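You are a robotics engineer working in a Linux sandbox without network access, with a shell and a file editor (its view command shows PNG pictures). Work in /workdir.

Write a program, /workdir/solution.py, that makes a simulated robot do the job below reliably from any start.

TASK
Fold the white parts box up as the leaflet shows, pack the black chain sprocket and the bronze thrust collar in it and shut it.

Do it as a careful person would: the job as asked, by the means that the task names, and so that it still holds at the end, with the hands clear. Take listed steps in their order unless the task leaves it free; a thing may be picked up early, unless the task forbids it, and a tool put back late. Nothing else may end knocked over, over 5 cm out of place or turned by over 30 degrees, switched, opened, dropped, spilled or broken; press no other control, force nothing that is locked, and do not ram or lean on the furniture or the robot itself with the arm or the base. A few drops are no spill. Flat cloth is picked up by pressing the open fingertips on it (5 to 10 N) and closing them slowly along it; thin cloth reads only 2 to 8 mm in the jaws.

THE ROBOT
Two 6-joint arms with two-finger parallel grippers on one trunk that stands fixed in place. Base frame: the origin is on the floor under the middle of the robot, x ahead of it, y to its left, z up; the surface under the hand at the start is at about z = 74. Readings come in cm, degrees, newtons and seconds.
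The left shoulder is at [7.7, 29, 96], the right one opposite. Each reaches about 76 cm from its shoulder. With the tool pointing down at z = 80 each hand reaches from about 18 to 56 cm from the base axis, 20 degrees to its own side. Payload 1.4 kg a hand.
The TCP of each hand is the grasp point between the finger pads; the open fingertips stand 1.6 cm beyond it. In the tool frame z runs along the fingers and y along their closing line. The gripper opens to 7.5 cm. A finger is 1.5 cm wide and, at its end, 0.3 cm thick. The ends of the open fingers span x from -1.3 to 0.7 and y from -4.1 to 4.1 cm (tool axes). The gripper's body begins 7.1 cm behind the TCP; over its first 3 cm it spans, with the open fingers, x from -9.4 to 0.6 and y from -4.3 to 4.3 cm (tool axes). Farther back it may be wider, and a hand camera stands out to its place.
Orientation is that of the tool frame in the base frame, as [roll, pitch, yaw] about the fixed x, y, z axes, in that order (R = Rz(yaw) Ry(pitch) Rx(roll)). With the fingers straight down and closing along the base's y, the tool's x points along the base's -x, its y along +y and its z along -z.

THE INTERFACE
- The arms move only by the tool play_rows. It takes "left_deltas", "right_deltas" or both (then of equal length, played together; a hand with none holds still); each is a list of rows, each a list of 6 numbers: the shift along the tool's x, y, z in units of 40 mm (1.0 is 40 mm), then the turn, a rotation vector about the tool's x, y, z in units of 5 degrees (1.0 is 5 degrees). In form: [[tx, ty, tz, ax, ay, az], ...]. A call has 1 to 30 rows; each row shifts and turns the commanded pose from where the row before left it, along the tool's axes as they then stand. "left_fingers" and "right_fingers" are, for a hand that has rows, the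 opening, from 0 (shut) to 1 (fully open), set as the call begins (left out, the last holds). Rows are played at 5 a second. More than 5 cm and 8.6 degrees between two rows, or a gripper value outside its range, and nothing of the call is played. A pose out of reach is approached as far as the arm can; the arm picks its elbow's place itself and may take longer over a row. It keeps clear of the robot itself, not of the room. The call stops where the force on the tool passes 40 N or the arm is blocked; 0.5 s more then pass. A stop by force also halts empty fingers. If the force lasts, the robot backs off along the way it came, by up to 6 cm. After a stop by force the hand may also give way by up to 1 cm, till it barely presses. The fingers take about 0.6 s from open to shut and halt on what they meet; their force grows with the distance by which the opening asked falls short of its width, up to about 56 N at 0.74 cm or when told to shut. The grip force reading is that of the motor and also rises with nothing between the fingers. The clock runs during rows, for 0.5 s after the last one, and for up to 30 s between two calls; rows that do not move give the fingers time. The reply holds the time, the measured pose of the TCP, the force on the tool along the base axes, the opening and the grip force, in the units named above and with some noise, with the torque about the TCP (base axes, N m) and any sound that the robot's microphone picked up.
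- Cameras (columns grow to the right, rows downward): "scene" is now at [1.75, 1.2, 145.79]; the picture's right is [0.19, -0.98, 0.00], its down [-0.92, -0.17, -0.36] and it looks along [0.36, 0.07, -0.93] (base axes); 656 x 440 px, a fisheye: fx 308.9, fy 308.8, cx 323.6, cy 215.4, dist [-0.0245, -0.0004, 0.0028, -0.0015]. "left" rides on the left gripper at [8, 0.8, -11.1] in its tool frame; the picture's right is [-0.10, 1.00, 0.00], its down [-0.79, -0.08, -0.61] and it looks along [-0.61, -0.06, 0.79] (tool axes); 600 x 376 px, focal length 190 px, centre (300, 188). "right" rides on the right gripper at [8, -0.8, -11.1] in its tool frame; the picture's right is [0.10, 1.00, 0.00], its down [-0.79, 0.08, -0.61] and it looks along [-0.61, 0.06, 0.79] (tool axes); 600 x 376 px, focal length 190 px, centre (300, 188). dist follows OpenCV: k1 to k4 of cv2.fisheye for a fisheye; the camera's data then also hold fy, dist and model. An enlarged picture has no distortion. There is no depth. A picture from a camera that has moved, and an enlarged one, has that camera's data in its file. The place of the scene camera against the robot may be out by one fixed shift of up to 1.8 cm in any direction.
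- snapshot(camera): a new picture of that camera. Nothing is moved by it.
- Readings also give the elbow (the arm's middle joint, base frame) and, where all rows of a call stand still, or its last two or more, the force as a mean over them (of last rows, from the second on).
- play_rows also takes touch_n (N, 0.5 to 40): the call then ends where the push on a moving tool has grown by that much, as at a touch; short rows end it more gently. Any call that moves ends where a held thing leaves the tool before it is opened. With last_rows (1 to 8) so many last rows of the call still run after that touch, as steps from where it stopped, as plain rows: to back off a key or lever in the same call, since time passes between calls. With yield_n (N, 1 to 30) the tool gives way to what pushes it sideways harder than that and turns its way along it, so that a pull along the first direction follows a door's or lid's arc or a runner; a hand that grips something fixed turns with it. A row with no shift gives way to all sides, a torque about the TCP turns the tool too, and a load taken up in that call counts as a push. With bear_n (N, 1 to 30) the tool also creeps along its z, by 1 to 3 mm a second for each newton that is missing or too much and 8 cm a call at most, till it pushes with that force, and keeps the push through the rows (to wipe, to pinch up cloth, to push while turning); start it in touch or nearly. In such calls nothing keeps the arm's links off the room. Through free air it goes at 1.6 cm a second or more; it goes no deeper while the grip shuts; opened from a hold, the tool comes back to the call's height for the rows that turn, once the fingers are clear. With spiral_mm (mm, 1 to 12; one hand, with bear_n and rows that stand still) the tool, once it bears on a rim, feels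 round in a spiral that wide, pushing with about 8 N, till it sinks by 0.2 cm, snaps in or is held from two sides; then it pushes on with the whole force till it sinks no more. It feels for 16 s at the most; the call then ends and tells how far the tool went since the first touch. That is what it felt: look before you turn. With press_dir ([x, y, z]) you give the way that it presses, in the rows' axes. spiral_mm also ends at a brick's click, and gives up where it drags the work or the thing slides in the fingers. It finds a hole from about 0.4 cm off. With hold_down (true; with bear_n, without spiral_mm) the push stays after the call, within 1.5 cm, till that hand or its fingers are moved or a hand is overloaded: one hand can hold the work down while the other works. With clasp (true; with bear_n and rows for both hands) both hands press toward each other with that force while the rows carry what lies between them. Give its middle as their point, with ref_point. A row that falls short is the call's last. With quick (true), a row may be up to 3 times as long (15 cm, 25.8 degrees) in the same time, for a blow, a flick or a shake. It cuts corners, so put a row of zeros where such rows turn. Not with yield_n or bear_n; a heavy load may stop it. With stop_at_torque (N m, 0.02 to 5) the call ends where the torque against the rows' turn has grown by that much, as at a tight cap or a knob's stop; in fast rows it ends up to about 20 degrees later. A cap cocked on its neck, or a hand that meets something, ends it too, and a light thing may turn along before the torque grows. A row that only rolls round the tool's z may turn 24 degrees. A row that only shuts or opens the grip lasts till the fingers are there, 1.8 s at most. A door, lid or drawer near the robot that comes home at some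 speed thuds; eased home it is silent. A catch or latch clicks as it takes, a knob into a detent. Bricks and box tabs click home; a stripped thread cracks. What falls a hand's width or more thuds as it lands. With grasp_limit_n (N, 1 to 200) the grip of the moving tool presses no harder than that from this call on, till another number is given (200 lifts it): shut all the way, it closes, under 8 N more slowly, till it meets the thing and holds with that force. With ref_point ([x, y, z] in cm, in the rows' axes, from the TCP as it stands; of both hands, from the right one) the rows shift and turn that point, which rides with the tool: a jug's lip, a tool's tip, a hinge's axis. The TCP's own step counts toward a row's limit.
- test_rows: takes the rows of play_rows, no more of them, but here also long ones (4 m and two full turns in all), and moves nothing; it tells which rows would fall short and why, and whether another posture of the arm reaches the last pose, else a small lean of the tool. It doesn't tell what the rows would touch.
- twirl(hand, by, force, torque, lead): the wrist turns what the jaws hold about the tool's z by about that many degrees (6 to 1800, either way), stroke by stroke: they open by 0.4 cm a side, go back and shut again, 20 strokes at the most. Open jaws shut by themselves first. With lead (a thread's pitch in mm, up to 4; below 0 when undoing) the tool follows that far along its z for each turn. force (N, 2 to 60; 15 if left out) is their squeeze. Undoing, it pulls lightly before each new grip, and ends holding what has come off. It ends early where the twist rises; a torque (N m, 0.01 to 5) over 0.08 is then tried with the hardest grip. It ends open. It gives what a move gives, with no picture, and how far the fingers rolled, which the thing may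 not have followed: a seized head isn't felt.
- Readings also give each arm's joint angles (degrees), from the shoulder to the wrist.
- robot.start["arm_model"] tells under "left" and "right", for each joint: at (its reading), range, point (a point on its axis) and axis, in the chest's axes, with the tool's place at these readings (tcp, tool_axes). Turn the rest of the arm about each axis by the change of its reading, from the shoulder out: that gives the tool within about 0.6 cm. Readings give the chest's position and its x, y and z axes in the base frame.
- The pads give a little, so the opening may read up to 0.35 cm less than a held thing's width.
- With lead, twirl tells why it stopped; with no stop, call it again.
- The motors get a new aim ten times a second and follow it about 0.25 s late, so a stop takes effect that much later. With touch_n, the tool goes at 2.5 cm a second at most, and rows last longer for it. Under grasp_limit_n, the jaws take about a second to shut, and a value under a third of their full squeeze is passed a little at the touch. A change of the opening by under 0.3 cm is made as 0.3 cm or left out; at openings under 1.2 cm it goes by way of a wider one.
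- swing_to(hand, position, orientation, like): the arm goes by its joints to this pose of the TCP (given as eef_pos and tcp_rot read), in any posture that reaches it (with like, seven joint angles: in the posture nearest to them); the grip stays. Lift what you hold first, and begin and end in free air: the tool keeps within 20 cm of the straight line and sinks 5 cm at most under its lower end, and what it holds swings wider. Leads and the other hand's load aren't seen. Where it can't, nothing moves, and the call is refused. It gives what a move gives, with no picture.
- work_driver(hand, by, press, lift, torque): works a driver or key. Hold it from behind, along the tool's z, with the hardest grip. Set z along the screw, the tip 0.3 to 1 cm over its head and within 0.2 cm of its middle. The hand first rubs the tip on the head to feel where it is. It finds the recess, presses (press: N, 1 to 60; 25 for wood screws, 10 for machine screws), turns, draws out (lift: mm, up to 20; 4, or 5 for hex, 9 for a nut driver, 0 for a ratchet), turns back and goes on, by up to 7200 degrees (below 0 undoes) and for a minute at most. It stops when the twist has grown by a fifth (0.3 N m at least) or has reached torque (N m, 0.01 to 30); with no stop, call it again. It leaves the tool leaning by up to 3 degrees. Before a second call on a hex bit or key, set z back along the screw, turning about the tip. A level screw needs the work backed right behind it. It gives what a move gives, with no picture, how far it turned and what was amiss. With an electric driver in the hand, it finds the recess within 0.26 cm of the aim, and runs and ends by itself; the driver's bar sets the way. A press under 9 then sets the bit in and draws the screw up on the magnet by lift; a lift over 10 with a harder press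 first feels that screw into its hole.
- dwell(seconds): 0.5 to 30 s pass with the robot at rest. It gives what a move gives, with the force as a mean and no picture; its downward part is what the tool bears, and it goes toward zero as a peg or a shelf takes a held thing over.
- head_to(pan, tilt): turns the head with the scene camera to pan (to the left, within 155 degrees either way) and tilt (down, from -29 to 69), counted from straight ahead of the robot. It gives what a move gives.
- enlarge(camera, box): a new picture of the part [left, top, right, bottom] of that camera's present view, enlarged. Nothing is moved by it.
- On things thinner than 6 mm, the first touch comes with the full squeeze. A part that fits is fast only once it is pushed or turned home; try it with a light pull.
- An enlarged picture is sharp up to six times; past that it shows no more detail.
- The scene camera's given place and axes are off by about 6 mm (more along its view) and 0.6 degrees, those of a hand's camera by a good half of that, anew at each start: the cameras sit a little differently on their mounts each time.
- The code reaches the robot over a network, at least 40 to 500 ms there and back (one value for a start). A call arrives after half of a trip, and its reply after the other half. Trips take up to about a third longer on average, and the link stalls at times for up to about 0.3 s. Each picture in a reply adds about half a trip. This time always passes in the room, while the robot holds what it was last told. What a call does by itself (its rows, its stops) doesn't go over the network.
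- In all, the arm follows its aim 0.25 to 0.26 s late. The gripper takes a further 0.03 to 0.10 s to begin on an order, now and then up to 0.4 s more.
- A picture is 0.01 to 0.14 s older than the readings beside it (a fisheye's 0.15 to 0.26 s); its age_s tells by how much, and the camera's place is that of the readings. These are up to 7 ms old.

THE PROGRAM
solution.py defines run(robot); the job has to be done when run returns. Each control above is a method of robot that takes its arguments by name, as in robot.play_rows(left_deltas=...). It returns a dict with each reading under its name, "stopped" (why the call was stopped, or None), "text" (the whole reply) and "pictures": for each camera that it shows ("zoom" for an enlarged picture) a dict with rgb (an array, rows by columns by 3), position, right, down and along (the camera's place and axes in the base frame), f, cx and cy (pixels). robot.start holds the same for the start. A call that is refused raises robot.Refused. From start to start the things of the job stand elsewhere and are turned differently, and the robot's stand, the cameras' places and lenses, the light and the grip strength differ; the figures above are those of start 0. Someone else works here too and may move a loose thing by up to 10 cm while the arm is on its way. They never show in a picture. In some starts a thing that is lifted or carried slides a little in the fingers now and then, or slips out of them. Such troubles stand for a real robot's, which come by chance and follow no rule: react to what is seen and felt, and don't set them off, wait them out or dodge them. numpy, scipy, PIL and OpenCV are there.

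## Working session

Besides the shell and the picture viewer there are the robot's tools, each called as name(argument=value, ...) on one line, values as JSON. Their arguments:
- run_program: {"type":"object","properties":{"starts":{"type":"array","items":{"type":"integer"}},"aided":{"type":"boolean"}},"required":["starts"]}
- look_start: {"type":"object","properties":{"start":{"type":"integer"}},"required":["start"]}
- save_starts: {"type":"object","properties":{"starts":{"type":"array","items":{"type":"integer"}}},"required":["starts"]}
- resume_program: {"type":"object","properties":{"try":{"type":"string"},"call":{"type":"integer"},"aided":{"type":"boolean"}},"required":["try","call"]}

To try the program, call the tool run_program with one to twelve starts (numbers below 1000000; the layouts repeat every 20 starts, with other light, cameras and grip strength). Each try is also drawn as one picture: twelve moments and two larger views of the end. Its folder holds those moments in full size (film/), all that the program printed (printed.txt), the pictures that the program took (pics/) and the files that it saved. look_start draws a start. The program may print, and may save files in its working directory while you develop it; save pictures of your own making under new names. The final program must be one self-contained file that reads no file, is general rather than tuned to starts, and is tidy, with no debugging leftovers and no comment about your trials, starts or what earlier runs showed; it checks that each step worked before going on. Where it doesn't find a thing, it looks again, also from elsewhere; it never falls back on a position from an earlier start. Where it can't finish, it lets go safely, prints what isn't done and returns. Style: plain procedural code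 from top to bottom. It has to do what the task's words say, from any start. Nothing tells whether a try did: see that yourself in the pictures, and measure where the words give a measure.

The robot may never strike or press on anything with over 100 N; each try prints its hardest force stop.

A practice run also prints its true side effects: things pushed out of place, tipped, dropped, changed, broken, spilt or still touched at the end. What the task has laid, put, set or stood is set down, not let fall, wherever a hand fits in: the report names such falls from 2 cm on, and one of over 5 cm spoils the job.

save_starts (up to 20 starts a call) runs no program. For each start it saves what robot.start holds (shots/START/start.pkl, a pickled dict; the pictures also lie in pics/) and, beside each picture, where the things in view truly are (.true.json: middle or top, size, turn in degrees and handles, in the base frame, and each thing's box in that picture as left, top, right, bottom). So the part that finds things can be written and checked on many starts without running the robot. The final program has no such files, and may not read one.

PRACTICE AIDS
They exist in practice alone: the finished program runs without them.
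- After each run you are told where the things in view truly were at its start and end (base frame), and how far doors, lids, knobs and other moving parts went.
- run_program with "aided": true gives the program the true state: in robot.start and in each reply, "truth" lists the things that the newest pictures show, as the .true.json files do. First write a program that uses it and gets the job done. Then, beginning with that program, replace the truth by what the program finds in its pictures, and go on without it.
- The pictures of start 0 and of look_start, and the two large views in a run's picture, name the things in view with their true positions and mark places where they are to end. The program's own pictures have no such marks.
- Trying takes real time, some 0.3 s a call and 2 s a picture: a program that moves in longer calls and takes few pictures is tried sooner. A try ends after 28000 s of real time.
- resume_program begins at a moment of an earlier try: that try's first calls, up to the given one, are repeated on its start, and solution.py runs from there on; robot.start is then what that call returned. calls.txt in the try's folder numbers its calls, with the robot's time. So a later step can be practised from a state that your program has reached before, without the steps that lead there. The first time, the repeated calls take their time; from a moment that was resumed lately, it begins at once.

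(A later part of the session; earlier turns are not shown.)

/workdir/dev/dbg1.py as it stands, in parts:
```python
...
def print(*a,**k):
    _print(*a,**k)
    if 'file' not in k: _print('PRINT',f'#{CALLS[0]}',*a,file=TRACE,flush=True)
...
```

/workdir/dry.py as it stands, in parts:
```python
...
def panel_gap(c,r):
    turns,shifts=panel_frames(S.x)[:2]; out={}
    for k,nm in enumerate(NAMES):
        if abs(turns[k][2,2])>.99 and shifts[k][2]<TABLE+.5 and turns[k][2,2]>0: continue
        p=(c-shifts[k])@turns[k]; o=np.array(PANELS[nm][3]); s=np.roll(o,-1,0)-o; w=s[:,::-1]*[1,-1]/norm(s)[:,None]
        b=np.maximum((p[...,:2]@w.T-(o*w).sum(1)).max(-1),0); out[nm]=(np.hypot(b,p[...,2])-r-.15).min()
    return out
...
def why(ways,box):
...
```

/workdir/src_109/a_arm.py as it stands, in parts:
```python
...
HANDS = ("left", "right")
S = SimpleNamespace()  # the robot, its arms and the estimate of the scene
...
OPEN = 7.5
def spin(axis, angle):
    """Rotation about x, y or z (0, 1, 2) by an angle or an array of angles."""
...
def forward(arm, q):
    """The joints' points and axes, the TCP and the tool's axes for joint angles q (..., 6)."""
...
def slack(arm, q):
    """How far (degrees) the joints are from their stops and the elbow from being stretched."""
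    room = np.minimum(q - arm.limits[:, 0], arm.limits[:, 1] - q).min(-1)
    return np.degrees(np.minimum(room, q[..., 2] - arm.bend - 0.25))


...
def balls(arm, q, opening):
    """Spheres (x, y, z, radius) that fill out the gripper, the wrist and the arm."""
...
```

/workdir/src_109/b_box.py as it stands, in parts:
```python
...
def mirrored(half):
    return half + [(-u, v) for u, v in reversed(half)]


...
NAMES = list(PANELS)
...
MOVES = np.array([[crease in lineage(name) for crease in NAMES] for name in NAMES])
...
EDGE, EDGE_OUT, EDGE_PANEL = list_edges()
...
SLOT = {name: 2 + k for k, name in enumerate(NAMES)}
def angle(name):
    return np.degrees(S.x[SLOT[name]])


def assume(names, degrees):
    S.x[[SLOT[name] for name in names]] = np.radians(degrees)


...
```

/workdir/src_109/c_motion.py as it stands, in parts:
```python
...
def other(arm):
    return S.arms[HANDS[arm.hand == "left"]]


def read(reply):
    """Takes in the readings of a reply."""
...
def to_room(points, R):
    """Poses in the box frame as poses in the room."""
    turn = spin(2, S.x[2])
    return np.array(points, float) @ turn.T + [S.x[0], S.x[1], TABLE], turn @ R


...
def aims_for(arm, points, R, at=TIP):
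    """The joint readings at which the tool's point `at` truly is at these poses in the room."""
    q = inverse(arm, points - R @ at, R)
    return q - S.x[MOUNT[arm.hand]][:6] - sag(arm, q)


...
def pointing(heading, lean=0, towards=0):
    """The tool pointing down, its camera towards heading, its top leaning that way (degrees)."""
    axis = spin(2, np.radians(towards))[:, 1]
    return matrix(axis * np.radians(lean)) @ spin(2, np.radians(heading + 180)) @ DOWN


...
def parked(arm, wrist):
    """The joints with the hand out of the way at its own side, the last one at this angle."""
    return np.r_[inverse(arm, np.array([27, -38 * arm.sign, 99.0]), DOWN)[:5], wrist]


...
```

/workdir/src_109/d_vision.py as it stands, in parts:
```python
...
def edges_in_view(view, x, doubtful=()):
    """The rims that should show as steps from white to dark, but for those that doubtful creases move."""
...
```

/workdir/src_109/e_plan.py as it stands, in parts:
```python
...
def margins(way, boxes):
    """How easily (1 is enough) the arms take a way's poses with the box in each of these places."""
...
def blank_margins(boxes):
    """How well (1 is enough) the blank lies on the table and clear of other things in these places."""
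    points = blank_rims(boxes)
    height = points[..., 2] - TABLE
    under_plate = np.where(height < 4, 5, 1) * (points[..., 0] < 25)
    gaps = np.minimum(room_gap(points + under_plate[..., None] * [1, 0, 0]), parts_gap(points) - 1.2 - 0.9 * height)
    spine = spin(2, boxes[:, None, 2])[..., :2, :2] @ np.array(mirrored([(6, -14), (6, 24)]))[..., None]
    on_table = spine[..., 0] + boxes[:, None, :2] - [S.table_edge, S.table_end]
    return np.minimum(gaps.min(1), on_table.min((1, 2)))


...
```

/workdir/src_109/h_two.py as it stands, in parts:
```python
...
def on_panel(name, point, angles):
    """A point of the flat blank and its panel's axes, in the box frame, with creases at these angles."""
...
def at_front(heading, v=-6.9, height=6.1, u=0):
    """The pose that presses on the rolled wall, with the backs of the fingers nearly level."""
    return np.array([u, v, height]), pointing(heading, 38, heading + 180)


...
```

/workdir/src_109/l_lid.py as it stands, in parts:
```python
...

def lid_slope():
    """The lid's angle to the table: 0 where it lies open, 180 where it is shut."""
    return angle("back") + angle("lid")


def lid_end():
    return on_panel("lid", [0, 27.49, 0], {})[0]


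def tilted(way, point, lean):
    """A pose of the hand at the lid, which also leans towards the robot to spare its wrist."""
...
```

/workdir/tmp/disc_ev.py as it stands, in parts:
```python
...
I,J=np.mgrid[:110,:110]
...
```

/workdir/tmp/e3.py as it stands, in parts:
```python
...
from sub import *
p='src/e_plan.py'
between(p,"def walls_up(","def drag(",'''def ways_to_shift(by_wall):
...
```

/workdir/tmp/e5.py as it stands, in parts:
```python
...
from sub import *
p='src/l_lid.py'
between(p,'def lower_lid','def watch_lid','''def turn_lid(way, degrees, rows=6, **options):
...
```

```bash
cd /workdir && cat tmp/steps.py; cat > tmp/w1.py <<'E'
def on_wing(way, degrees, up=0):
    s = way.name[1]
    point, turn = on_panel(way.name, [s * 10.7, 23.9, 0], {way.name: degrees, "back": way.back, "lid": way.lid})
    t=np.radians(way.tilt)
    z = -np.array([s*np.sin(t), np.cos(t), 0]); x = way.facing*np.array([-s*np.cos(t), np.sin(t), 0])
    R = turn @ np.c_[x, np.cross(z, x), z]
    return point - up*R[:,2], R
def wing_ways(s,a,b,facings=(1,),tilt=17,back=50,lid=10,arms=HANDS):
    ways=[]
    for h,facing,hd in product(arms,facings,(60,90,120)):
        arm=S.arms[h]
        way=SimpleNamespace(arm=arm,name=("wing",s),facing=facing,tilt=tilt,back=back,lid=lid,hd=hd)
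        poses=[on_wing(way,x) for x in np.linspace(a,b,4)]+[on_wing(way,a,6),on_wing(way,95,6)]
        way.poses=[(arm,poses,2),(other(arm),[at_front(hd)]*4+[at_front(hd,-8,9)]*2,0)]
        ways.append(way)
    return ways
assume([("side",-1),("side",1),("ear",-1,-1),("ear",1,-1),("ear",-1,1),("ear",1,1),"front","top","inner"],90)
assume(["back","lid","flap"],[50,10,25])
def table(ways,yaws=np.arange(-48,97,12)):
    xs=np.arange(27,47,3.); ys=np.arange(-12,31,6.)
    print('  rows y',ys,' cols yaw',yaws,' cell: x-range ok')
    for y in ys:
        row=[]
        for a in yaws:
            boxes=np.array([[x,y,np.radians(a)] for x in xs])
            P,S.parts=S.parts,[]
            m=np.minimum(np.min([np.max([margins(w,boxes) for w in ws],0) for ws in ways],0),blank_margins(boxes)+.3); S.parts=P
            row.append(''.join('#' if v>1 else '+' if v>.3 else '.' for v in m))
        print('%4d'%y,*row)
import sys
for back,lid in ((50,10),(70,15),(35,5)):
  for s in (-1,1):
    print('wing',s,back,lid); table([wing_ways(s,30,165,back=back,lid=lid)])
E
time python3 dry.py 0 "$(cat tmp/w1.py)"
```

```text
steps=list_steps()
for k,(_,do,ways,*goal) in enumerate(steps):
    S.next_steps=[step[2] for step in steps[k+1:] if step[2]]; do(ways,*goal)
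parts [[40.0, -21.0], [62.0, -8.0]] [[40.0, -33.0], [50.0, -27.0]] 97
wing -1 50 10
  rows y [-12.  -6.   0.   6.  12.  18.  24.  30.]  cols yaw [-48 -36 -24 -12   0  12  24  36  48  60  72  84  96]  cell: x-range ok
 -12 ....... ....... ....... ..+#... ..####. ...#### .....+. ....... ....... ....... ....... ....... .......
  -6 ....... ....... ....... ..+.... ..##### ...#### .....## ......# ....... ....... ....... ....... .......
   0 ....... ....... ....... ....... ..###+. ...#### .....## ......# ....... ....... ....... ....... .......
   6 ....... ....... ....... ....... ....... ...#### .....## ......# ....... ....... ....... ....... .......
  12 ....... ....... ....... ....... ....... ....... .....#+ ......+ ....... ....... ....... ....... .......
  18 ....... ....... ....... ....... ....... ....... .....+. ....... ....... ....... ....... ....... .......
  24 ....... ....... ....... ....... ....... ....... ....... ....... ....... ....... ....... ....... .......
  30 ....... ....... ....... ....... ....... ....... ....... ....... ....... ....... ....... ....... .......
wing 1 50 10
  rows y [-12.  -6.   0.   6.  12.  18.  24.  30.]  cols yaw [-48 -36 -24 -12   0  12  24  36  48  60  72  84  96]  cell: x-range ok
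 -12 ....... ....... ....... ....... ....... ....... .....+. ....... ....... ....... ....... ....... .......
  -6 ....... ....... ....... ....... ....... ....... .....+. ......# ....... ....... ....... ....... .......
   0 ....... ....... ....... ....... ....... ....... ....... ......# ....... ....... ....... ....... .......
   6 ....... ....... ....... ....... ....... ....... ....... ......# ....... ....... ....... ....... .......
  12 ....... ....... ....... ....... ....... ....... ....... ....... ....... ....... ....... ....... .......
  18 ....... ....... ....... ....... ....... ....... ....... ....... ....... ....... ....... ....... .......
  24 ....... ....... ....... ....... ....... ....... ....... ....... ....... ....... ....... ....... .......
  30 ....... ....... ....... ....... ....... ....... ....... ....... ....... ....... ....... ....... .......
wing -1 70 15
  rows y [-12.  -6.   0.   6.  12.  18.  24.  30.]  cols yaw [-48 -36 -24 -12   0  12  24  36  48  60  72  84  96]  cell: x-range ok
 -12 ....... ....... ....... ....... ....... ....... ....... ....... ....... ....... ....... ....... .......
  -6 ....... ....... ....... ....... ....... ....... ....... ....... ....... ....... ....... ....... .......
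   0 ....... ....... ....... ....... ....... ....... ....... ....... ....... ....... ....... ....... .......
   6 ....... ....... ....... ....... ....... ....... ....... ....... ....... ....... ....... ....... .......
  12 ....... ....... ....... ....... ....... ....... ....... ....... ....... ....... ....... ....... .......
  18 ....... ....... ....... ....... ....... ....... ....... ....... ....... ....... ....... ....... .......
  24 ....... ....... ....... ....... ....... ....... ....... ....... ....... ....... ....... ....... .......
  30 ....... ....... ....... ....... ....... ....... ....... ....... ....... ....... ....... ....... .......
wing 1 70 15
  rows y [-12.  -6.   0.   6.  12.  18.  24.  30.]  cols yaw [-48 -36 -24 -12   0  12  24  36  48  60  72  84  96]  cell: x-range ok
 -12 ....... ....... ....... ....... ....... ....... ....... ....... ....... ....... ....... ....... .......
  -6 ....... ....... ....... ....... ....... ....... ....... ....... ....... ....... ....... ....... .......
   0 ....... ....... ....... ....... ....... ....... ....... ....... ....... ....... ....... ....... .......
   6 ....... ....... ....... ....... ....... ....... ....... ....... ....... ....... ....... ....... .......
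  12 ....... ....... ....... ....... ....... ....... ....... ....... ....... ....... ....... ....... .......
  18 ....... ....... ....... ....... ....... ....... ....... ....... ....... ....... ....... ....... .......
  24 ....... ....... ....... ....... ....... ....... ....... ....... ....... ....... ....... ....... .......
  30 ....... ....... ....... ....... ....... ....... ....... ....... ....... ....... ....... ....... .......
wing -1 35 5
  rows y [-12.  -6.   0.   6.  12.  18.  24.  30.]  cols yaw [-48 -36 -24 -12   0  12  24  36  48  60  72  84  96]  cell: x-range ok
 -12 ....... ....... ....... ....... ..####. ...+### .....+. ....... ....... ....... ....... ....... .......
  -6 ....... ....... ....... ....... ..#+... ...+### .....## ......# ....... ....... ....... ....... .......
   0 ....... ....... ....... ....... ....... ...++## .....## ......# ....... ....... ....... ....... .......
   6 ....... ....... ....... ....... ....... ....... .....+# ......# ....... ....... ....... ....... .......
  12 ....... ....... ....... ....... ....... ....... ....... ......+ ....... ....... ....... ....... .......
  18 ....... ....... ....... ....... ....... ....... ....... ....... ....... ....... ....... ....... .......
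  24 ....... ....... ....... ....... ....... ....... ....... ....... ....... ....... ....... ....... .......
  30 ....... ....... ....... ....... ....... ....... ....... ....... ....... ....... ....... ....... .......
wing 1 35 5
  rows y [-12.  -6.   0.   6.  12.  18.  24.  30.]  cols yaw [-48 -36 -24 -12   0  12  24  36  48  60  72  84  96]  cell: x-range ok
 -12 ....... ....... ....... ....... ....... ...###. .....+. ....... ....... ....... ....... ....... .......
  -6 ....... ....... ....... ....... ....... ...++.. .....## ......# ....... ....... ....... ....... .......
   0 ....... ....... ....... ....... ....... ....... .....## ......# ....... ....... ....... ....... .......
   6 ....... ....... ....... ....... ....... ....... ....... ......# ....... ....... ....... ....... .......
  12 ....... ....... ....... ....... ....... ....... ....... ....... ....... ....... ....... ....... .......
  18 ....... ....... ....... ....... ....... ....... ....... ....... ....... ....... ....... ....... .......
  24 ....... ....... ....... ....... ....... ....... ....... ....... ....... ....... ....... ....... .......
  30 ....... ....... ....... ....... ....... ....... ....... ....... ....... ....... ....... ....... .......
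real	0m3.214s
user	0m3.196s
sys	0m0.172s
```

```bash
cd /workdir && sed -i '/^import sys/,$d' tmp/w1.py && cat > tmp/w2.py <<'E'
P,S.parts=S.parts,[]
for back,lid in ((50,10),(70,15)):
  for box in ((40,-6,24),(40,-6,36),(42,-6,48),(36,0,24),(40,6,48),(42,12,72),(44,20,90)):
    print(back,lid,box,'blank',blank_margins(np.array([[box[0],box[1],np.radians(box[2])]])))
    for s in (-1,1):
        w=wing_ways(s,30,165,back=back,lid=lid,arms=['left']); why(w[1:2],box)
E
python3 dry.py 0 "$(cat tmp/w1.py tmp/w2.py)"
```

```text
parts [[40.0, -21.0], [62.0, -8.0]] [[40.0, -33.0], [50.0, -27.0]] 97
50 10 (40, -6, 24) blank [0.8]
    l slack 26@5 J4 room 5.0 r slack 22@4 J4 room 5.8 gap [21.3 14.9 13.5 20.1 22.6 16.4]
    l slack 7@4 J4 room 9.5 r slack 22@4 J4 room 5.8 gap [23.3 15.  13.5 20.  26.4 16.5]
50 10 (40, -6, 36) blank [-3.]
    l slack 26@5 J4 room 4.3 r slack 4@4 J4 room 7.0 gap [15.9 14.9 13.5 20.  17.4 16.4]
    l slack 23@4 J4 room 7.8 r slack 4@4 J4 room 7.0 gap [23.3 15.  13.5 20.  26.4 16.4]
50 10 (42, -6, 48) blank [-3.9]
    l slack 25@5 J4 room 5.2 r slack -20@4 J4 room 6.6 gap [10.5 11.  11.8 19.1 12.3 14.1]
    l slack 26@5 J4 room 7.8 r slack -20@4 J4 room 6.6 gap [23.  14.7 12.4 18.  25.7 15.2]
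50 10 (36, 0, 24) blank [-3.2]
    l slack 26@5 J4 room 2.4 r slack 35@4 J4 room 10.8 gap [23.3 14.9 13.5 20.1 26.4 16.4]
    l slack 11@4 J4 room 7.0 r slack 35@4 J4 room 10.8 gap [23.3 15.  13.5 20.  26.4 16.5]
50 10 (40, 6, 48) blank [-5.9]
    l slack 28@5 J4 room 3.3 r slack -14@0 Jstr room 6.6 gap [17.6 12.4 12.  19.7 19.8 14.3]
    l slack 23@4 J4 room 6.8 r slack -14@0 Jstr room 6.6 gap [23.7 15.3 12.8 18.1 26.6 15.8]
50 10 (42, 12, 72) blank [-6.7]
    l slack 21@4 J4 room 5.7 r slack -20@4 J4 room 6.5 gap [ 7.9  3.3  8.9 14.7 10.6  7.6]
    l slack 27@5 J4 room 7.0 r slack -20@4 J4 room 6.5 gap [23.8 18.2 10.1 10.6 26.5 16. ]
50 10 (44, 20, 90) blank [-4.]
    l slack 17@4 J4 room 8.1 r slack -23@4 J4 room 6.4 gap [-1.3  2.8  8.1 10.7  1.3  8.1]
    l slack 26@5 J4 room 8.0 r slack -23@4 J4 room 6.4 gap [23.3 20.4 12.3  8.7 26.2 18.4]
70 15 (40, -6, 24) blank [0.8]
    l slack -27@5 J4 room 8.5 r slack 22@4 J4 room 5.8 gap [11.2  6.3  3.7 10.7 11.   7. ]
    l slack -24@4 J4 room 8.7 r slack 22@4 J4 room 5.8 gap [15.8  7.5  3.6 10.7 18.1  8.4]
70 15 (40, -6, 36) blank [-3.]
    l slack -26@5 J4 room 8.5 r slack 4@4 J4 room 7.0 gap [ 6.9  6.3  3.6 10.7  6.2  7.6]
    l slack -25@5 J4 room 8.8 r slack 4@4 J4 room 7.0 gap [15.2  7.3  3.6 10.6 18.1  8.1]
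70 15 (42, -6, 48) blank [-3.9]
    l slack -25@5 J4 room 8.8 r slack -20@4 J4 room 6.6 gap [3.1 5.4 2.4 9.9 6.1 6.8]
    l slack -25@5 J4 room 8.9 r slack -20@4 J4 room 6.6 gap [15.2  8.   4.2  8.5 18.1  7.7]
70 15 (36, 0, 24) blank [-3.2]
    l slack -11@5 J4 room 5.8 r slack 35@4 J4 room 10.8 gap [14.8  6.2  3.6 10.7 15.   4.7]
    l slack -27@4 J4 room 9.6 r slack 35@4 J4 room 10.8 gap [14.9  6.2  3.5 10.6 17.1  4.9]
70 15 (40, 6, 48) blank [-5.9]
    l slack -13@5 J4 room 8.6 r slack -14@0 Jstr room 6.6 gap [ 8.2  3.1  1.5 10.3  9.   2.3]
    l slack -17@5 J4 room 11.2 r slack -14@0 Jstr room 6.6 gap [16.   8.1  3.7  8.4 18.7  5.8]
70 15 (42, 12, 72) blank [-6.7]
    l slack -13@5 J4 room 11.7 r slack -20@4 J4 room 6.5 gap [ 0.1 -1.5  4.2  8.9  1.6  3.2]
    l slack -9@5 J4 room 12.2 r slack -20@4 J4 room 6.5 gap [19.9 15.2  6.8  4.1 22.5 11.8]
70 15 (44, 20, 90) blank [-4.]
    l slack -15@4 J4 room 11.4 r slack -23@4 J4 room 6.4 gap [-3.8 -2.9  6.3  8.9 -1.4  3.6]
    l slack -6@5 J4 room 12.6 r slack -23@4 J4 room 6.4 gap [22.5 17.5  8.2  7.2 25.1 14.1]
```

```bash
cd /workdir && python3 - <<'E'
import re
def sub(f,a,b,n=1):
    s=open(f).read(); assert s.count(a)>=1,(f,a); open(f,'w').write(s.replace(a,b) if n==0 else s.replace(a,b,n))
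sub('src/e_plan.py','np.array(mirrored([(6, -14), (6, 24)]))[..., None]','np.array(mirrored([(6, -14), (6, end)]))[..., None]')
sub('src/e_plan.py','    spine = spin(','    end = 9 if lid_up() else 24\n    spine = spin(')
sub('src/b_box.py','def assume(names','def lid_slope():\n    """The lid\'s angle to the table: 0 where it lies open, 180 where it is shut."""\n    return angle("back") + angle("lid")\n\n\ndef lid_up():\n    return lid_slope() > 25\n\n\ndef assume(names')
sub('src/l_lid.py','def lid_slope():\n    """The lid\'s angle to the table: 0 where it lies open, 180 where it is shut."""\n    return angle("back") + angle("lid")\n\n\n','')
E
cat > tmp/w2.py <<'E'
for back,lid in ((48,8),(40,5)):
  for s,a in ((-1,10),(1,10)):
    print('wing',s,back,lid); table([wing_ways(s,a,165,back=back,lid=lid)],np.arange(-12,61,12))
E
python3 dry.py 0 "$(cat tmp/w1.py tmp/w2.py)"
```

```text
parts [[40.0, -21.0], [62.0, -8.0]] [[40.0, -33.0], [50.0, -27.0]] 97
wing -1 48 8
  rows y [-12.  -6.   0.   6.  12.  18.  24.  30.]  cols yaw [-12   0  12  24  36  48  60]  cell: x-range ok
 -12 ....... ..###+. ..+#### ...##+. ...++.. ....### .......
  -6 ....... ..#+... ..+#### ...+### ...+### ....+## ....#..
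   0 ....... ....... ..+###. ...+### ...+### ....+## ....+..
   6 ....... ....... ..+.... ...+### ...+### ....+## ....+..
  12 ....... ....... ....... ....#.. ...+.++ ....+#. .......
  18 ....... ....... ....... ....... ....... ....+.. .......
  24 ....... ....... ....... ....... ....... ....... .......
  30 ....... ....... ....... ....... ....... ....... .......
wing 1 48 8
  rows y [-12.  -6.   0.   6.  12.  18.  24.  30.]  cols yaw [-12   0  12  24  36  48  60]  cell: x-range ok
 -12 ....... ....... ..##... ...##+. ...++.. ....### ....#..
  -6 ....... ....... ..#+... ...#### ...+### ....### ....#..
   0 ....... ....... ....... ...###. ...+### ....### ....#..
   6 ....... ....... ....... ...+... ...+### ....### ....#..
  12 ....... ....... ....... ....... ...+.++ ....##. .......
  18 ....... ....... ....... ....... ....... ....#.. .......
  24 ....... ....... ....... ....... ....... ....... .......
  30 ....... ....... ....... ....... ....... ....... .......
wing -1 40 5
  rows y [-12.  -6.   0.   6.  12.  18.  24.  30.]  cols yaw [-12   0  12  24  36  48  60]  cell: x-range ok
 -12 ....... ..+#... ....+## .....+. ....... ......# .......
  -6 ....... ....... ....+## .....+# .....+# ......+ .......
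   0 ....... ....... ....... .....+# .....+# ......+ .......
   6 ....... ....... ....... ....... .....+# ......+ .......
  12 ....... ....... ....... ....... ....... ....... .......
  18 ....... ....... ....... ....... ....... ....... .......
  24 ....... ....... ....... ....... ....... ....... .......
  30 ....... ....... ....... ....... ....... ....... .......
wing 1 40 5
  rows y [-12.  -6.   0.   6.  12.  18.  24.  30.]  cols yaw [-12   0  12  24  36  48  60]  cell: x-range ok
 -12 ....... ....... ..###.. ...##+. ...++.. ....### ....#..
  -6 ....... ....... ..##... ...#### ...+### ....### ....#..
   0 ....... ....... ....... ...#### ...+### ....### ....#..
   6 ....... ....... ....... ....... ....+## ....### ....#..
  12 ....... ....... ....... ....... ....... .....+. .......
  18 ....... ....... ....... ....... ....... ....... .......
  24 ....... ....... ....... ....... ....... ....... .......
  30 ....... ....... ....... ....... ....... ....... .......
```

```bash
cd /workdir && cat > tmp/v1.py <<'E'
def fake(arm,pose,op=OPEN):
    q=aims_for(arm,*to_room(*pose)); _,_,p,R=forward(arm,q); sg=1 if arm.hand=='left' else -1
    ax=np.array([[-0.10*sg,1,0],[-0.79,-0.08*sg,-0.61],[-0.61,-0.06*sg,0.79]]).T
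    return SimpleNamespace(name=arm.hand,dist=None,white=np.zeros((376,600)),f=np.array([190.,190]),centre=np.array([299.5,187.5]),p=p+R@[8,.8*sg,-11.1],R=Rotation.from_matrix(R@ax).as_matrix(),
        arms={a.hand:((q if a is arm else parked(a,0)),np.zeros(6),op) for a in S.arms.values()}),q
assume([("side",-1),("side",1),("ear",-1,-1),("ear",1,-1),("ear",-1,1),("ear",1,1),"front","top","inner"],90)
assume(["back","lid","flap"],[48,8,25])
def rate(arm,pose,op=OPEN):
    v,q=fake(arm,pose,op); e=edges_in_view(v,S.x); J=e.jacobian[e.seen]
    sl=[0,1,2]+[SLOT[n] for n in('back','lid',('wing',-1),('wing',1),'flap')]
    C=np.linalg.inv(J[:,sl].T@J[:,sl]*.3+np.eye(8)*1); sd=np.sqrt(np.diag(C))*np.r_[10,10,[57.3]*6]
    cnt=[int((e.seen&(EDGE_PANEL==NAMES.index(n))).sum()) for n in('back','lid',('wing',-1),('wing',1),'flap')]
    tray=int((e.seen&~MOVES[:,NAMES.index('back')][EDGE_PANEL]).sum())
    c,r=balls(arm,q,op); g=min(panel_gap(c,r).values())
    return f'slack {slack(arm,q):4.0f} gap {g:4.1f} tray {tray:3d} {cnt} sd {sd}'
C={'front(0,18)':at_front(90,0,18),'front(7,18)':at_front(90,7,18),'front(3,14)':at_front(90,3,14),
 'h180(0,6,18)':(np.array([0,6,18]),pointing(180)),'h180(2,6,18)l10':(np.array([2,6,18]),pointing(180,15,90)),'h180(3,7,17)r':(np.array([3,7,17]),pointing(180,15,270)),
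 'h135(0,4,17)':(np.array([0,4,17]),pointing(135,20,290)),'h225(3,12,20)':(np.array([3,12,20]),pointing(225,10,200)),'h270(0,14,22)':(np.array([0,14,22]),pointing(270,0,90)),'h270(0,8,15)':(np.array([0,8,15]),pointing(270,10,270))}
for box in ((38,-3,30),(34,8,-5)):
  S.x[:3]=box[0],box[1],np.radians(box[2])
  for w in (0,95):
    assume([('wing',-1),('wing',1)],w); print(box,'wings',w)
    for k,pose in C.items():
        print(f'{k:16s}','R',rate(S.arms['right'],pose),'L slack %.0f'%slack(S.arms['left'],fake(S.arms['left'],pose)[1]))
E
python3 dry.py 0 "$(cat tmp/v1.py)"
```

```text
parts [[40.0, -21.0], [62.0, -8.0]] [[40.0, -33.0], [50.0, -27.0]] 97
(38, -3, 30) wings 0
front(0,18)      R slack   17 gap 13.1 tray  83 [8, 1, 0, 25, 0] sd [ 0.7  0.4  0.4  3.8  4.1 57.3  7.8 57.3] L slack -39
front(7,18)      R slack   27 gap 11.5 tray  34 [2, 0, 0, 32, 6] sd [ 1.4  0.7  0.7  4.   4.1 57.3  4.  16.5] L slack -40
front(3,14)      R slack   29 gap  8.8 tray  44 [9, 1, 0, 23, 0] sd [ 0.9  0.6  0.4  3.5  3.5 57.3  6.2 57.3] L slack -35
h180(0,6,18)     R slack   -1 gap  9.1 tray 165 [16, 1, 0, 7, 30] sd [ 0.2  0.2  0.2  2.5  3.3 57.3  5.3  2.3] L slack 13
h180(2,6,18)l10  R slack  -17 gap  7.5 tray 169 [11, 0, 3, 0, 13] sd [ 0.2  0.2  0.2 13.7 16.8 14.6 57.3  7.5] L slack 34
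h180(3,7,17)r    R slack   -1 gap  8.5 tray 104 [12, 1, 0, 15, 24] sd [ 0.4  0.3  0.2  2.3  3.3 57.3  2.5  2.3] L slack -11
h135(0,4,17)     R slack    4 gap 11.6 tray  93 [9, 1, 0, 26, 18] sd [ 0.4  0.4  0.3  2.6  3.6 57.3  1.8  2. ] L slack -27
h225(3,12,20)    R slack  -14 gap  4.1 tray  67 [10, 2, 0, 33, 18] sd [ 0.4  0.3  0.3  2.2  2.8 57.3  2.   2.1] L slack 8
h270(0,14,22)    R slack  -17 gap  5.5 tray  75 [15, 1, 0, 29, 15] sd [ 0.5  0.4  0.3  2.8  2.7 57.3  5.7  3.6] L slack -39
h270(0,8,15)     R slack   19 gap  5.5 tray  73 [6, 1, 0, 20, 0] sd [ 0.3  0.3  0.3  4.2  5.2 57.3  8.7 57.3] L slack -45
(38, -3, 30) wings 95
front(0,18)      R slack   17 gap 12.9 tray  83 [8, 0, 14, 24, 0] sd [ 0.7  0.5  0.4  4.1  5.7  2.4  2.5 57.3] L slack -39
front(7,18)      R slack   27 gap  7.4 tray  34 [2, 1, 27, 24, 6] sd [ 1.7  1.   0.6  4.3  6.1  1.5  1.4 13. ] L slack -40
front(3,14)      R slack   29 gap  8.4 tray  44 [9, 0, 19, 22, 0] sd [ 0.9  0.6  0.4  2.5  3.7  1.9  2.  57.3] L slack -35
h180(0,6,18)     R slack   -1 gap  6.7 tray 165 [16, 0, 49, 14, 30] sd [0.2 0.2 0.1 2.  2.9 0.3 2.4 1.9] L slack 13
h180(2,6,18)l10  R slack  -17 gap  5.3 tray 169 [11, 0, 46, 0, 13] sd [ 0.2  0.2  0.1  4.   5.4  0.4 57.3  2.9] L slack 34
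h180(3,7,17)r    R slack   -1 gap  5.2 tray 104 [12, 0, 31, 16, 24] sd [0.4 0.3 0.2 2.3 3.4 0.5 1.4 2.3] L slack -11
h135(0,4,17)     R slack    4 gap  7.9 tray  93 [9, 1, 16, 20, 18] sd [0.4 0.4 0.3 3.7 5.2 1.1 1.3 2.9] L slack -27
h225(3,12,20)    R slack  -14 gap  4.1 tray  67 [10, 1, 9, 32, 18] sd [0.4 0.3 0.2 2.1 3.  1.6 1.1 2.3] L slack 8
h270(0,14,22)    R slack  -17 gap  5.2 tray  75 [15, 0, 18, 22, 15] sd [0.5 0.4 0.3 2.4 4.7 1.5 1.6 4.6] L slack -39
h270(0,8,15)     R slack   19 gap  4.6 tray  73 [6, 0, 5, 8, 0] sd [ 0.3  0.3  0.3  5.1 14.5  6.8  4.7 57.3] L slack -45
(34, 8, -5) wings 0
front(0,18)      R slack  -25 gap 12.9 tray  83 [14, 2, 0, 25, 0] sd [ 0.8  0.3  0.4  2.9  3.7 57.3  7.4 57.3] L slack -18
front(7,18)      R slack  -31 gap 11.5 tray  34 [3, 1, 0, 32, 6] sd [ 1.5  0.5  0.7  3.   3.2 57.3  3.7 16.5] L slack -3
front(3,14)      R slack  -28 gap  8.7 tray  44 [15, 2, 0, 23, 0] sd [ 0.9  0.4  0.4  2.4  2.9 57.3  5.7 57.3] L slack -3
h180(0,6,18)     R slack  -14 gap 11.4 tray 169 [13, 0, 11, 0, 22] sd [ 0.2  0.3  0.2  2.2  3.1  7.9 57.3  2.9] L slack 18
h180(2,6,18)l10  R slack  -21 gap  9.4 tray 160 [10, 1, 4, 3, 4] sd [ 0.2  0.3  0.2  5.2  7.2 16.6 23.7 10.2] L slack 23
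h180(3,7,17)r    R slack  -14 gap  9.3 tray 107 [15, 2, 4, 11, 40] sd [ 0.5  0.2  0.2  1.9  2.8 16.4  3.   2. ] L slack 10
h135(0,4,17)     R slack   21 gap 11.6 tray  90 [13, 2, 0, 26, 18] sd [ 0.4  0.3  0.3  2.4  3.3 57.3  1.8  1.9] L slack -1
h225(3,12,20)    R slack  -14 gap  8.5 tray 126 [11, 1, 8, 16, 0] sd [ 0.2  0.2  0.2  2.7  5.9 23.4  5.5 57.3] L slack 25
h270(0,14,22)    R slack  -14 gap 10.3 tray  73 [8, 1, 1, 18, 0] sd [ 0.4  0.3  0.3  4.6  6.4 40.4 11.6 57.3] L slack 13
h270(0,8,15)     R slack  -14 gap  7.8 tray  85 [7, 1, 0, 14, 0] sd [ 0.3  0.4  0.3  3.9  8.6 57.3 13.5 57.3] L slack 9
(34, 8, -5) wings 95
front(0,18)      R slack  -25 gap 12.9 tray  83 [14, 0, 14, 24, 0] sd [ 0.8  0.3  0.4  3.3  5.   2.1  2.5 57.3] L slack -18
front(7,18)      R slack  -31 gap  7.4 tray  34 [3, 1, 31, 24, 6] sd [ 1.8  0.5  0.6  2.9  4.4  1.3  1.2 13. ] L slack -3
front(3,14)      R slack  -28 gap  8.3 tray  44 [15, 0, 19, 21, 0] sd [ 1.   0.4  0.4  2.2  4.   2.   2.5 57.3] L slack -3
h180(0,6,18)     R slack  -14 gap  7.9 tray 169 [13, 19, 62, 0, 22] sd [ 0.2  0.3  0.1  2.3  2.9  0.4 57.3  3.1] L slack 18
h180(2,6,18)l10  R slack  -21 gap  9.4 tray 160 [10, 11, 38, 4, 4] sd [ 0.2  0.3  0.1  2.1  3.2  0.5 10.1 11.3] L slack 23
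h180(3,7,17)r    R slack  -14 gap  6.5 tray 107 [15, 19, 31, 14, 40] sd [0.4 0.2 0.1 2.3 3.4 0.4 1.7 2.4] L slack 10
h135(0,4,17)     R slack   21 gap  7.9 tray  90 [13, 2, 16, 20, 18] sd [0.5 0.3 0.3 3.3 4.7 0.9 1.2 2.6] L slack -1
h225(3,12,20)    R slack  -14 gap  7.0 tray 126 [11, 17, 26, 18, 0] sd [ 0.2  0.2  0.2  3.1  6.3  0.9  5.  57.3] L slack 25
h270(0,14,22)    R slack  -14 gap  8.1 tray  73 [8, 11, 17, 0, 0] sd [ 0.4  0.3  0.2  5.4 15.   1.5 57.3 57.3] L slack 13
h270(0,8,15)     R slack  -14 gap  5.6 tray  85 [7, 0, 12, 0, 0] sd [ 0.3  0.4  0.3  3.8 15.4  7.7 57.3 57.3] L slack 9
```

```bash
cd /workdir && sed -i '/^C={/,$d' tmp/v1.py && cat > tmp/v2.py <<'E'
def info(arm,pose,op=OPEN):
    v,q=fake(arm,pose,op); e=edges_in_view(v,S.x); J=e.jacobian[e.seen]
    sl=[0,1,2]+[SLOT[n] for n in('back','lid',('wing',-1),('wing',1),'flap')]
    C=np.linalg.inv(J[:,sl].T@J[:,sl]*.3+np.eye(8)*1); return np.sqrt(np.diag(C))*np.r_[10,10,[57.3]*6]
L=S.arms['left']; rng=np.random.default_rng(0)
def setbox(b): S.x[:3]=b[0],b[1],np.radians(b[2])
res=[]
t0=time.time()
while time.time()-t0<70:
    u,v,h,hd,ln,tw=rng.integers(-6,11),rng.integers(2,16),rng.integers(12,24),rng.integers(9,18)*15,rng.integers(0,5)*10,rng.integers(0,12)*30
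    pose=(np.array([u,v,h]),pointing(hd,ln,tw)); ok=True
    for b in ((36,-6,24),(42,0,40),(38,-3,30)):
        setbox(b); q=aims_for(L,*to_room(*pose)); ok&=slack(L,q)>8
    if not ok: continue
    assume([('wing',-1),('wing',1)],95)
    if min(panel_gap(*balls(L,q,OPEN)).values())<2.5: continue
    I=[]
    for w in (0,92):
        assume([('wing',-1),('wing',1)],w); I.append(info(L,pose))
    res.append(((u,v,h,hd,ln,tw),np.array(I)))
print(len(res))
for k in (5,6):
    for p,I in sorted(res,key=lambda r:r[1][1,k]*2+r[1][0,k]/4+r[1][:,3].max()/2+r[1][:,:2].max())[:8]: print(k,[int(x) for x in p],I[0],I[1])
for p,I in sorted(res,key=lambda r:r[1][1,5:7].max()*2+r[1][0,5:7].max()/4+r[1][:,3].max()/2+r[1][:,:2].max())[:8]: print('both',[int(x) for x in p],I[0],I[1])
E
python3 dry.py 0 "$(cat tmp/v1.py tmp/v2.py)"
```

```text
parts [[40.0, -21.0], [62.0, -8.0]] [[40.0, -33.0], [50.0, -27.0]] 97
4126
5 [-4, 7, 17, 180, 30, 150] [ 0.2  0.2  0.1  0.9  1.2  0.8 57.3  1. ] [ 0.2  0.2  0.1  0.7  0.9  0.6 31.   0.9]
5 [-5, 6, 20, 165, 30, 120] [0.2 0.2 0.2 0.9 1.2 2.1 0.9 0.7] [0.2 0.2 0.1 0.7 0.9 0.4 2.9 0.6]
5 [-5, 6, 20, 165, 30, 90] [0.2 0.3 0.2 1.2 1.5 1.7 1.  0.6] [0.2 0.3 0.1 1.  1.3 0.4 3.9 0.7]
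5 [-3, 6, 18, 195, 40, 120] [ 0.2  0.2  0.1  1.3  1.7  1.6 57.3  1. ] [ 0.2  0.2  0.1  0.8  1.   0.4 57.3  0.8]
5 [-5, 7, 17, 165, 30, 90] [ 0.2  0.3  0.1  1.3  1.7  1.1 57.3  0.8] [ 0.2  0.3  0.1  0.8  1.1  0.5 57.3  0.6]
5 [-5, 6, 15, 180, 20, 150] [ 0.2  0.2  0.1  1.2  1.7  0.9 57.3  1.3] [ 0.2  0.2  0.1  0.8  1.1  0.6 57.3  1.1]
5 [-4, 7, 18, 180, 30, 120] [ 0.2  0.2  0.2  1.4  1.9  1.1 57.3  0.9] [ 0.2  0.2  0.1  0.8  1.   0.5 57.3  0.8]
5 [-1, 10, 14, 195, 10, 180] [0.2 0.2 0.2 1.3 1.8 2.5 1.4 1.6] [0.2 0.2 0.1 1.1 1.5 0.3 1.9 1.5]
6 [10, 7, 13, 150, 10, 120] [ 0.2  0.2  0.2  1.3  1.4 57.3  2.  57.3] [ 0.2  0.2  0.1  1.2  1.7 57.3  0.5 57.3]
6 [7, 8, 13, 135, 10, 90] [ 0.2  0.3  0.2  1.1  1.3 57.3  1.1  4.4] [ 0.2  0.3  0.1  1.2  1.8 57.3  0.7  3.6]
6 [9, 6, 13, 150, 10, 90] [ 0.2  0.2  0.2  1.4  1.4 57.3  2.2 57.3] [ 0.2  0.2  0.1  1.2  1.8 57.3  0.5 57.3]
6 [10, 10, 12, 150, 0, 270] [ 0.2  0.2  0.2  1.3  1.5 57.3  1.6 12.7] [ 0.2  0.2  0.1  1.6  2.4 57.3  0.5  9.5]
6 [9, 8, 15, 150, 10, 120] [ 0.2  0.2  0.2  1.3  1.5 57.3  1.3  4. ] [ 0.2  0.3  0.1  1.3  2.  57.3  0.6  3.3]
6 [9, 11, 14, 150, 0, 270] [ 0.2  0.2  0.1  1.4  1.7 57.3  1.2  0.9] [ 0.2  0.2  0.1  1.7  2.6 57.3  0.6  1.8]
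6 [7, 9, 15, 135, 10, 120] [ 0.3  0.3  0.2  1.2  1.4 57.3  0.8  0.7] [ 0.3  0.3  0.2  1.2  1.8 57.3  0.7  1.2]
6 [9, 9, 13, 150, 0, 210] [ 0.2  0.2  0.2  1.4  1.6 57.3  1.6  5.9] [ 0.2  0.2  0.1  1.5  2.3 57.3  0.6  4.8]
both [-5, 12, 22, 135, 30, 60] [0.4 0.5 0.1 1.  1.3 0.9 0.9 0.5] [0.4 0.4 0.1 1.2 1.6 0.6 1.4 0.6]
both [-6, 8, 22, 150, 30, 60] [0.3 0.4 0.1 1.2 1.5 1.6 0.9 0.6] [0.3 0.4 0.1 1.3 1.7 0.5 1.4 0.8]
both [-4, 9, 23, 135, 30, 30] [0.4 0.4 0.2 1.1 1.4 3.4 1.  0.8] [0.5 0.5 0.2 1.7 2.4 0.9 1.  1.7]
both [-5, 8, 22, 150, 30, 60] [0.3 0.4 0.1 1.2 1.5 3.1 0.9 0.6] [0.3 0.4 0.1 1.3 1.7 0.5 1.3 0.9]
both [3, 14, 22, 210, 10, 30] [0.4 0.3 0.2 2.1 2.6 3.3 2.2 1.7] [0.4 0.3 0.2 2.2 3.4 0.9 1.1 2.8]
both [-6, 6, 23, 150, 20, 60] [0.3 0.3 0.2 1.4 1.7 4.1 1.1 0.8] [0.3 0.3 0.1 1.4 1.9 0.5 1.3 1. ]
both [2, 12, 22, 210, 20, 120] [0.4 0.3 0.2 1.7 2.1 2.8 1.9 1.4] [0.4 0.3 0.2 1.6 2.4 0.4 1.4 2. ]
both [-5, 3, 22, 165, 30, 60] [0.3 0.3 0.2 1.6 1.8 5.  1.9 6.3] [0.3 0.3 0.1 1.3 1.9 0.5 1.2 4.7]
```

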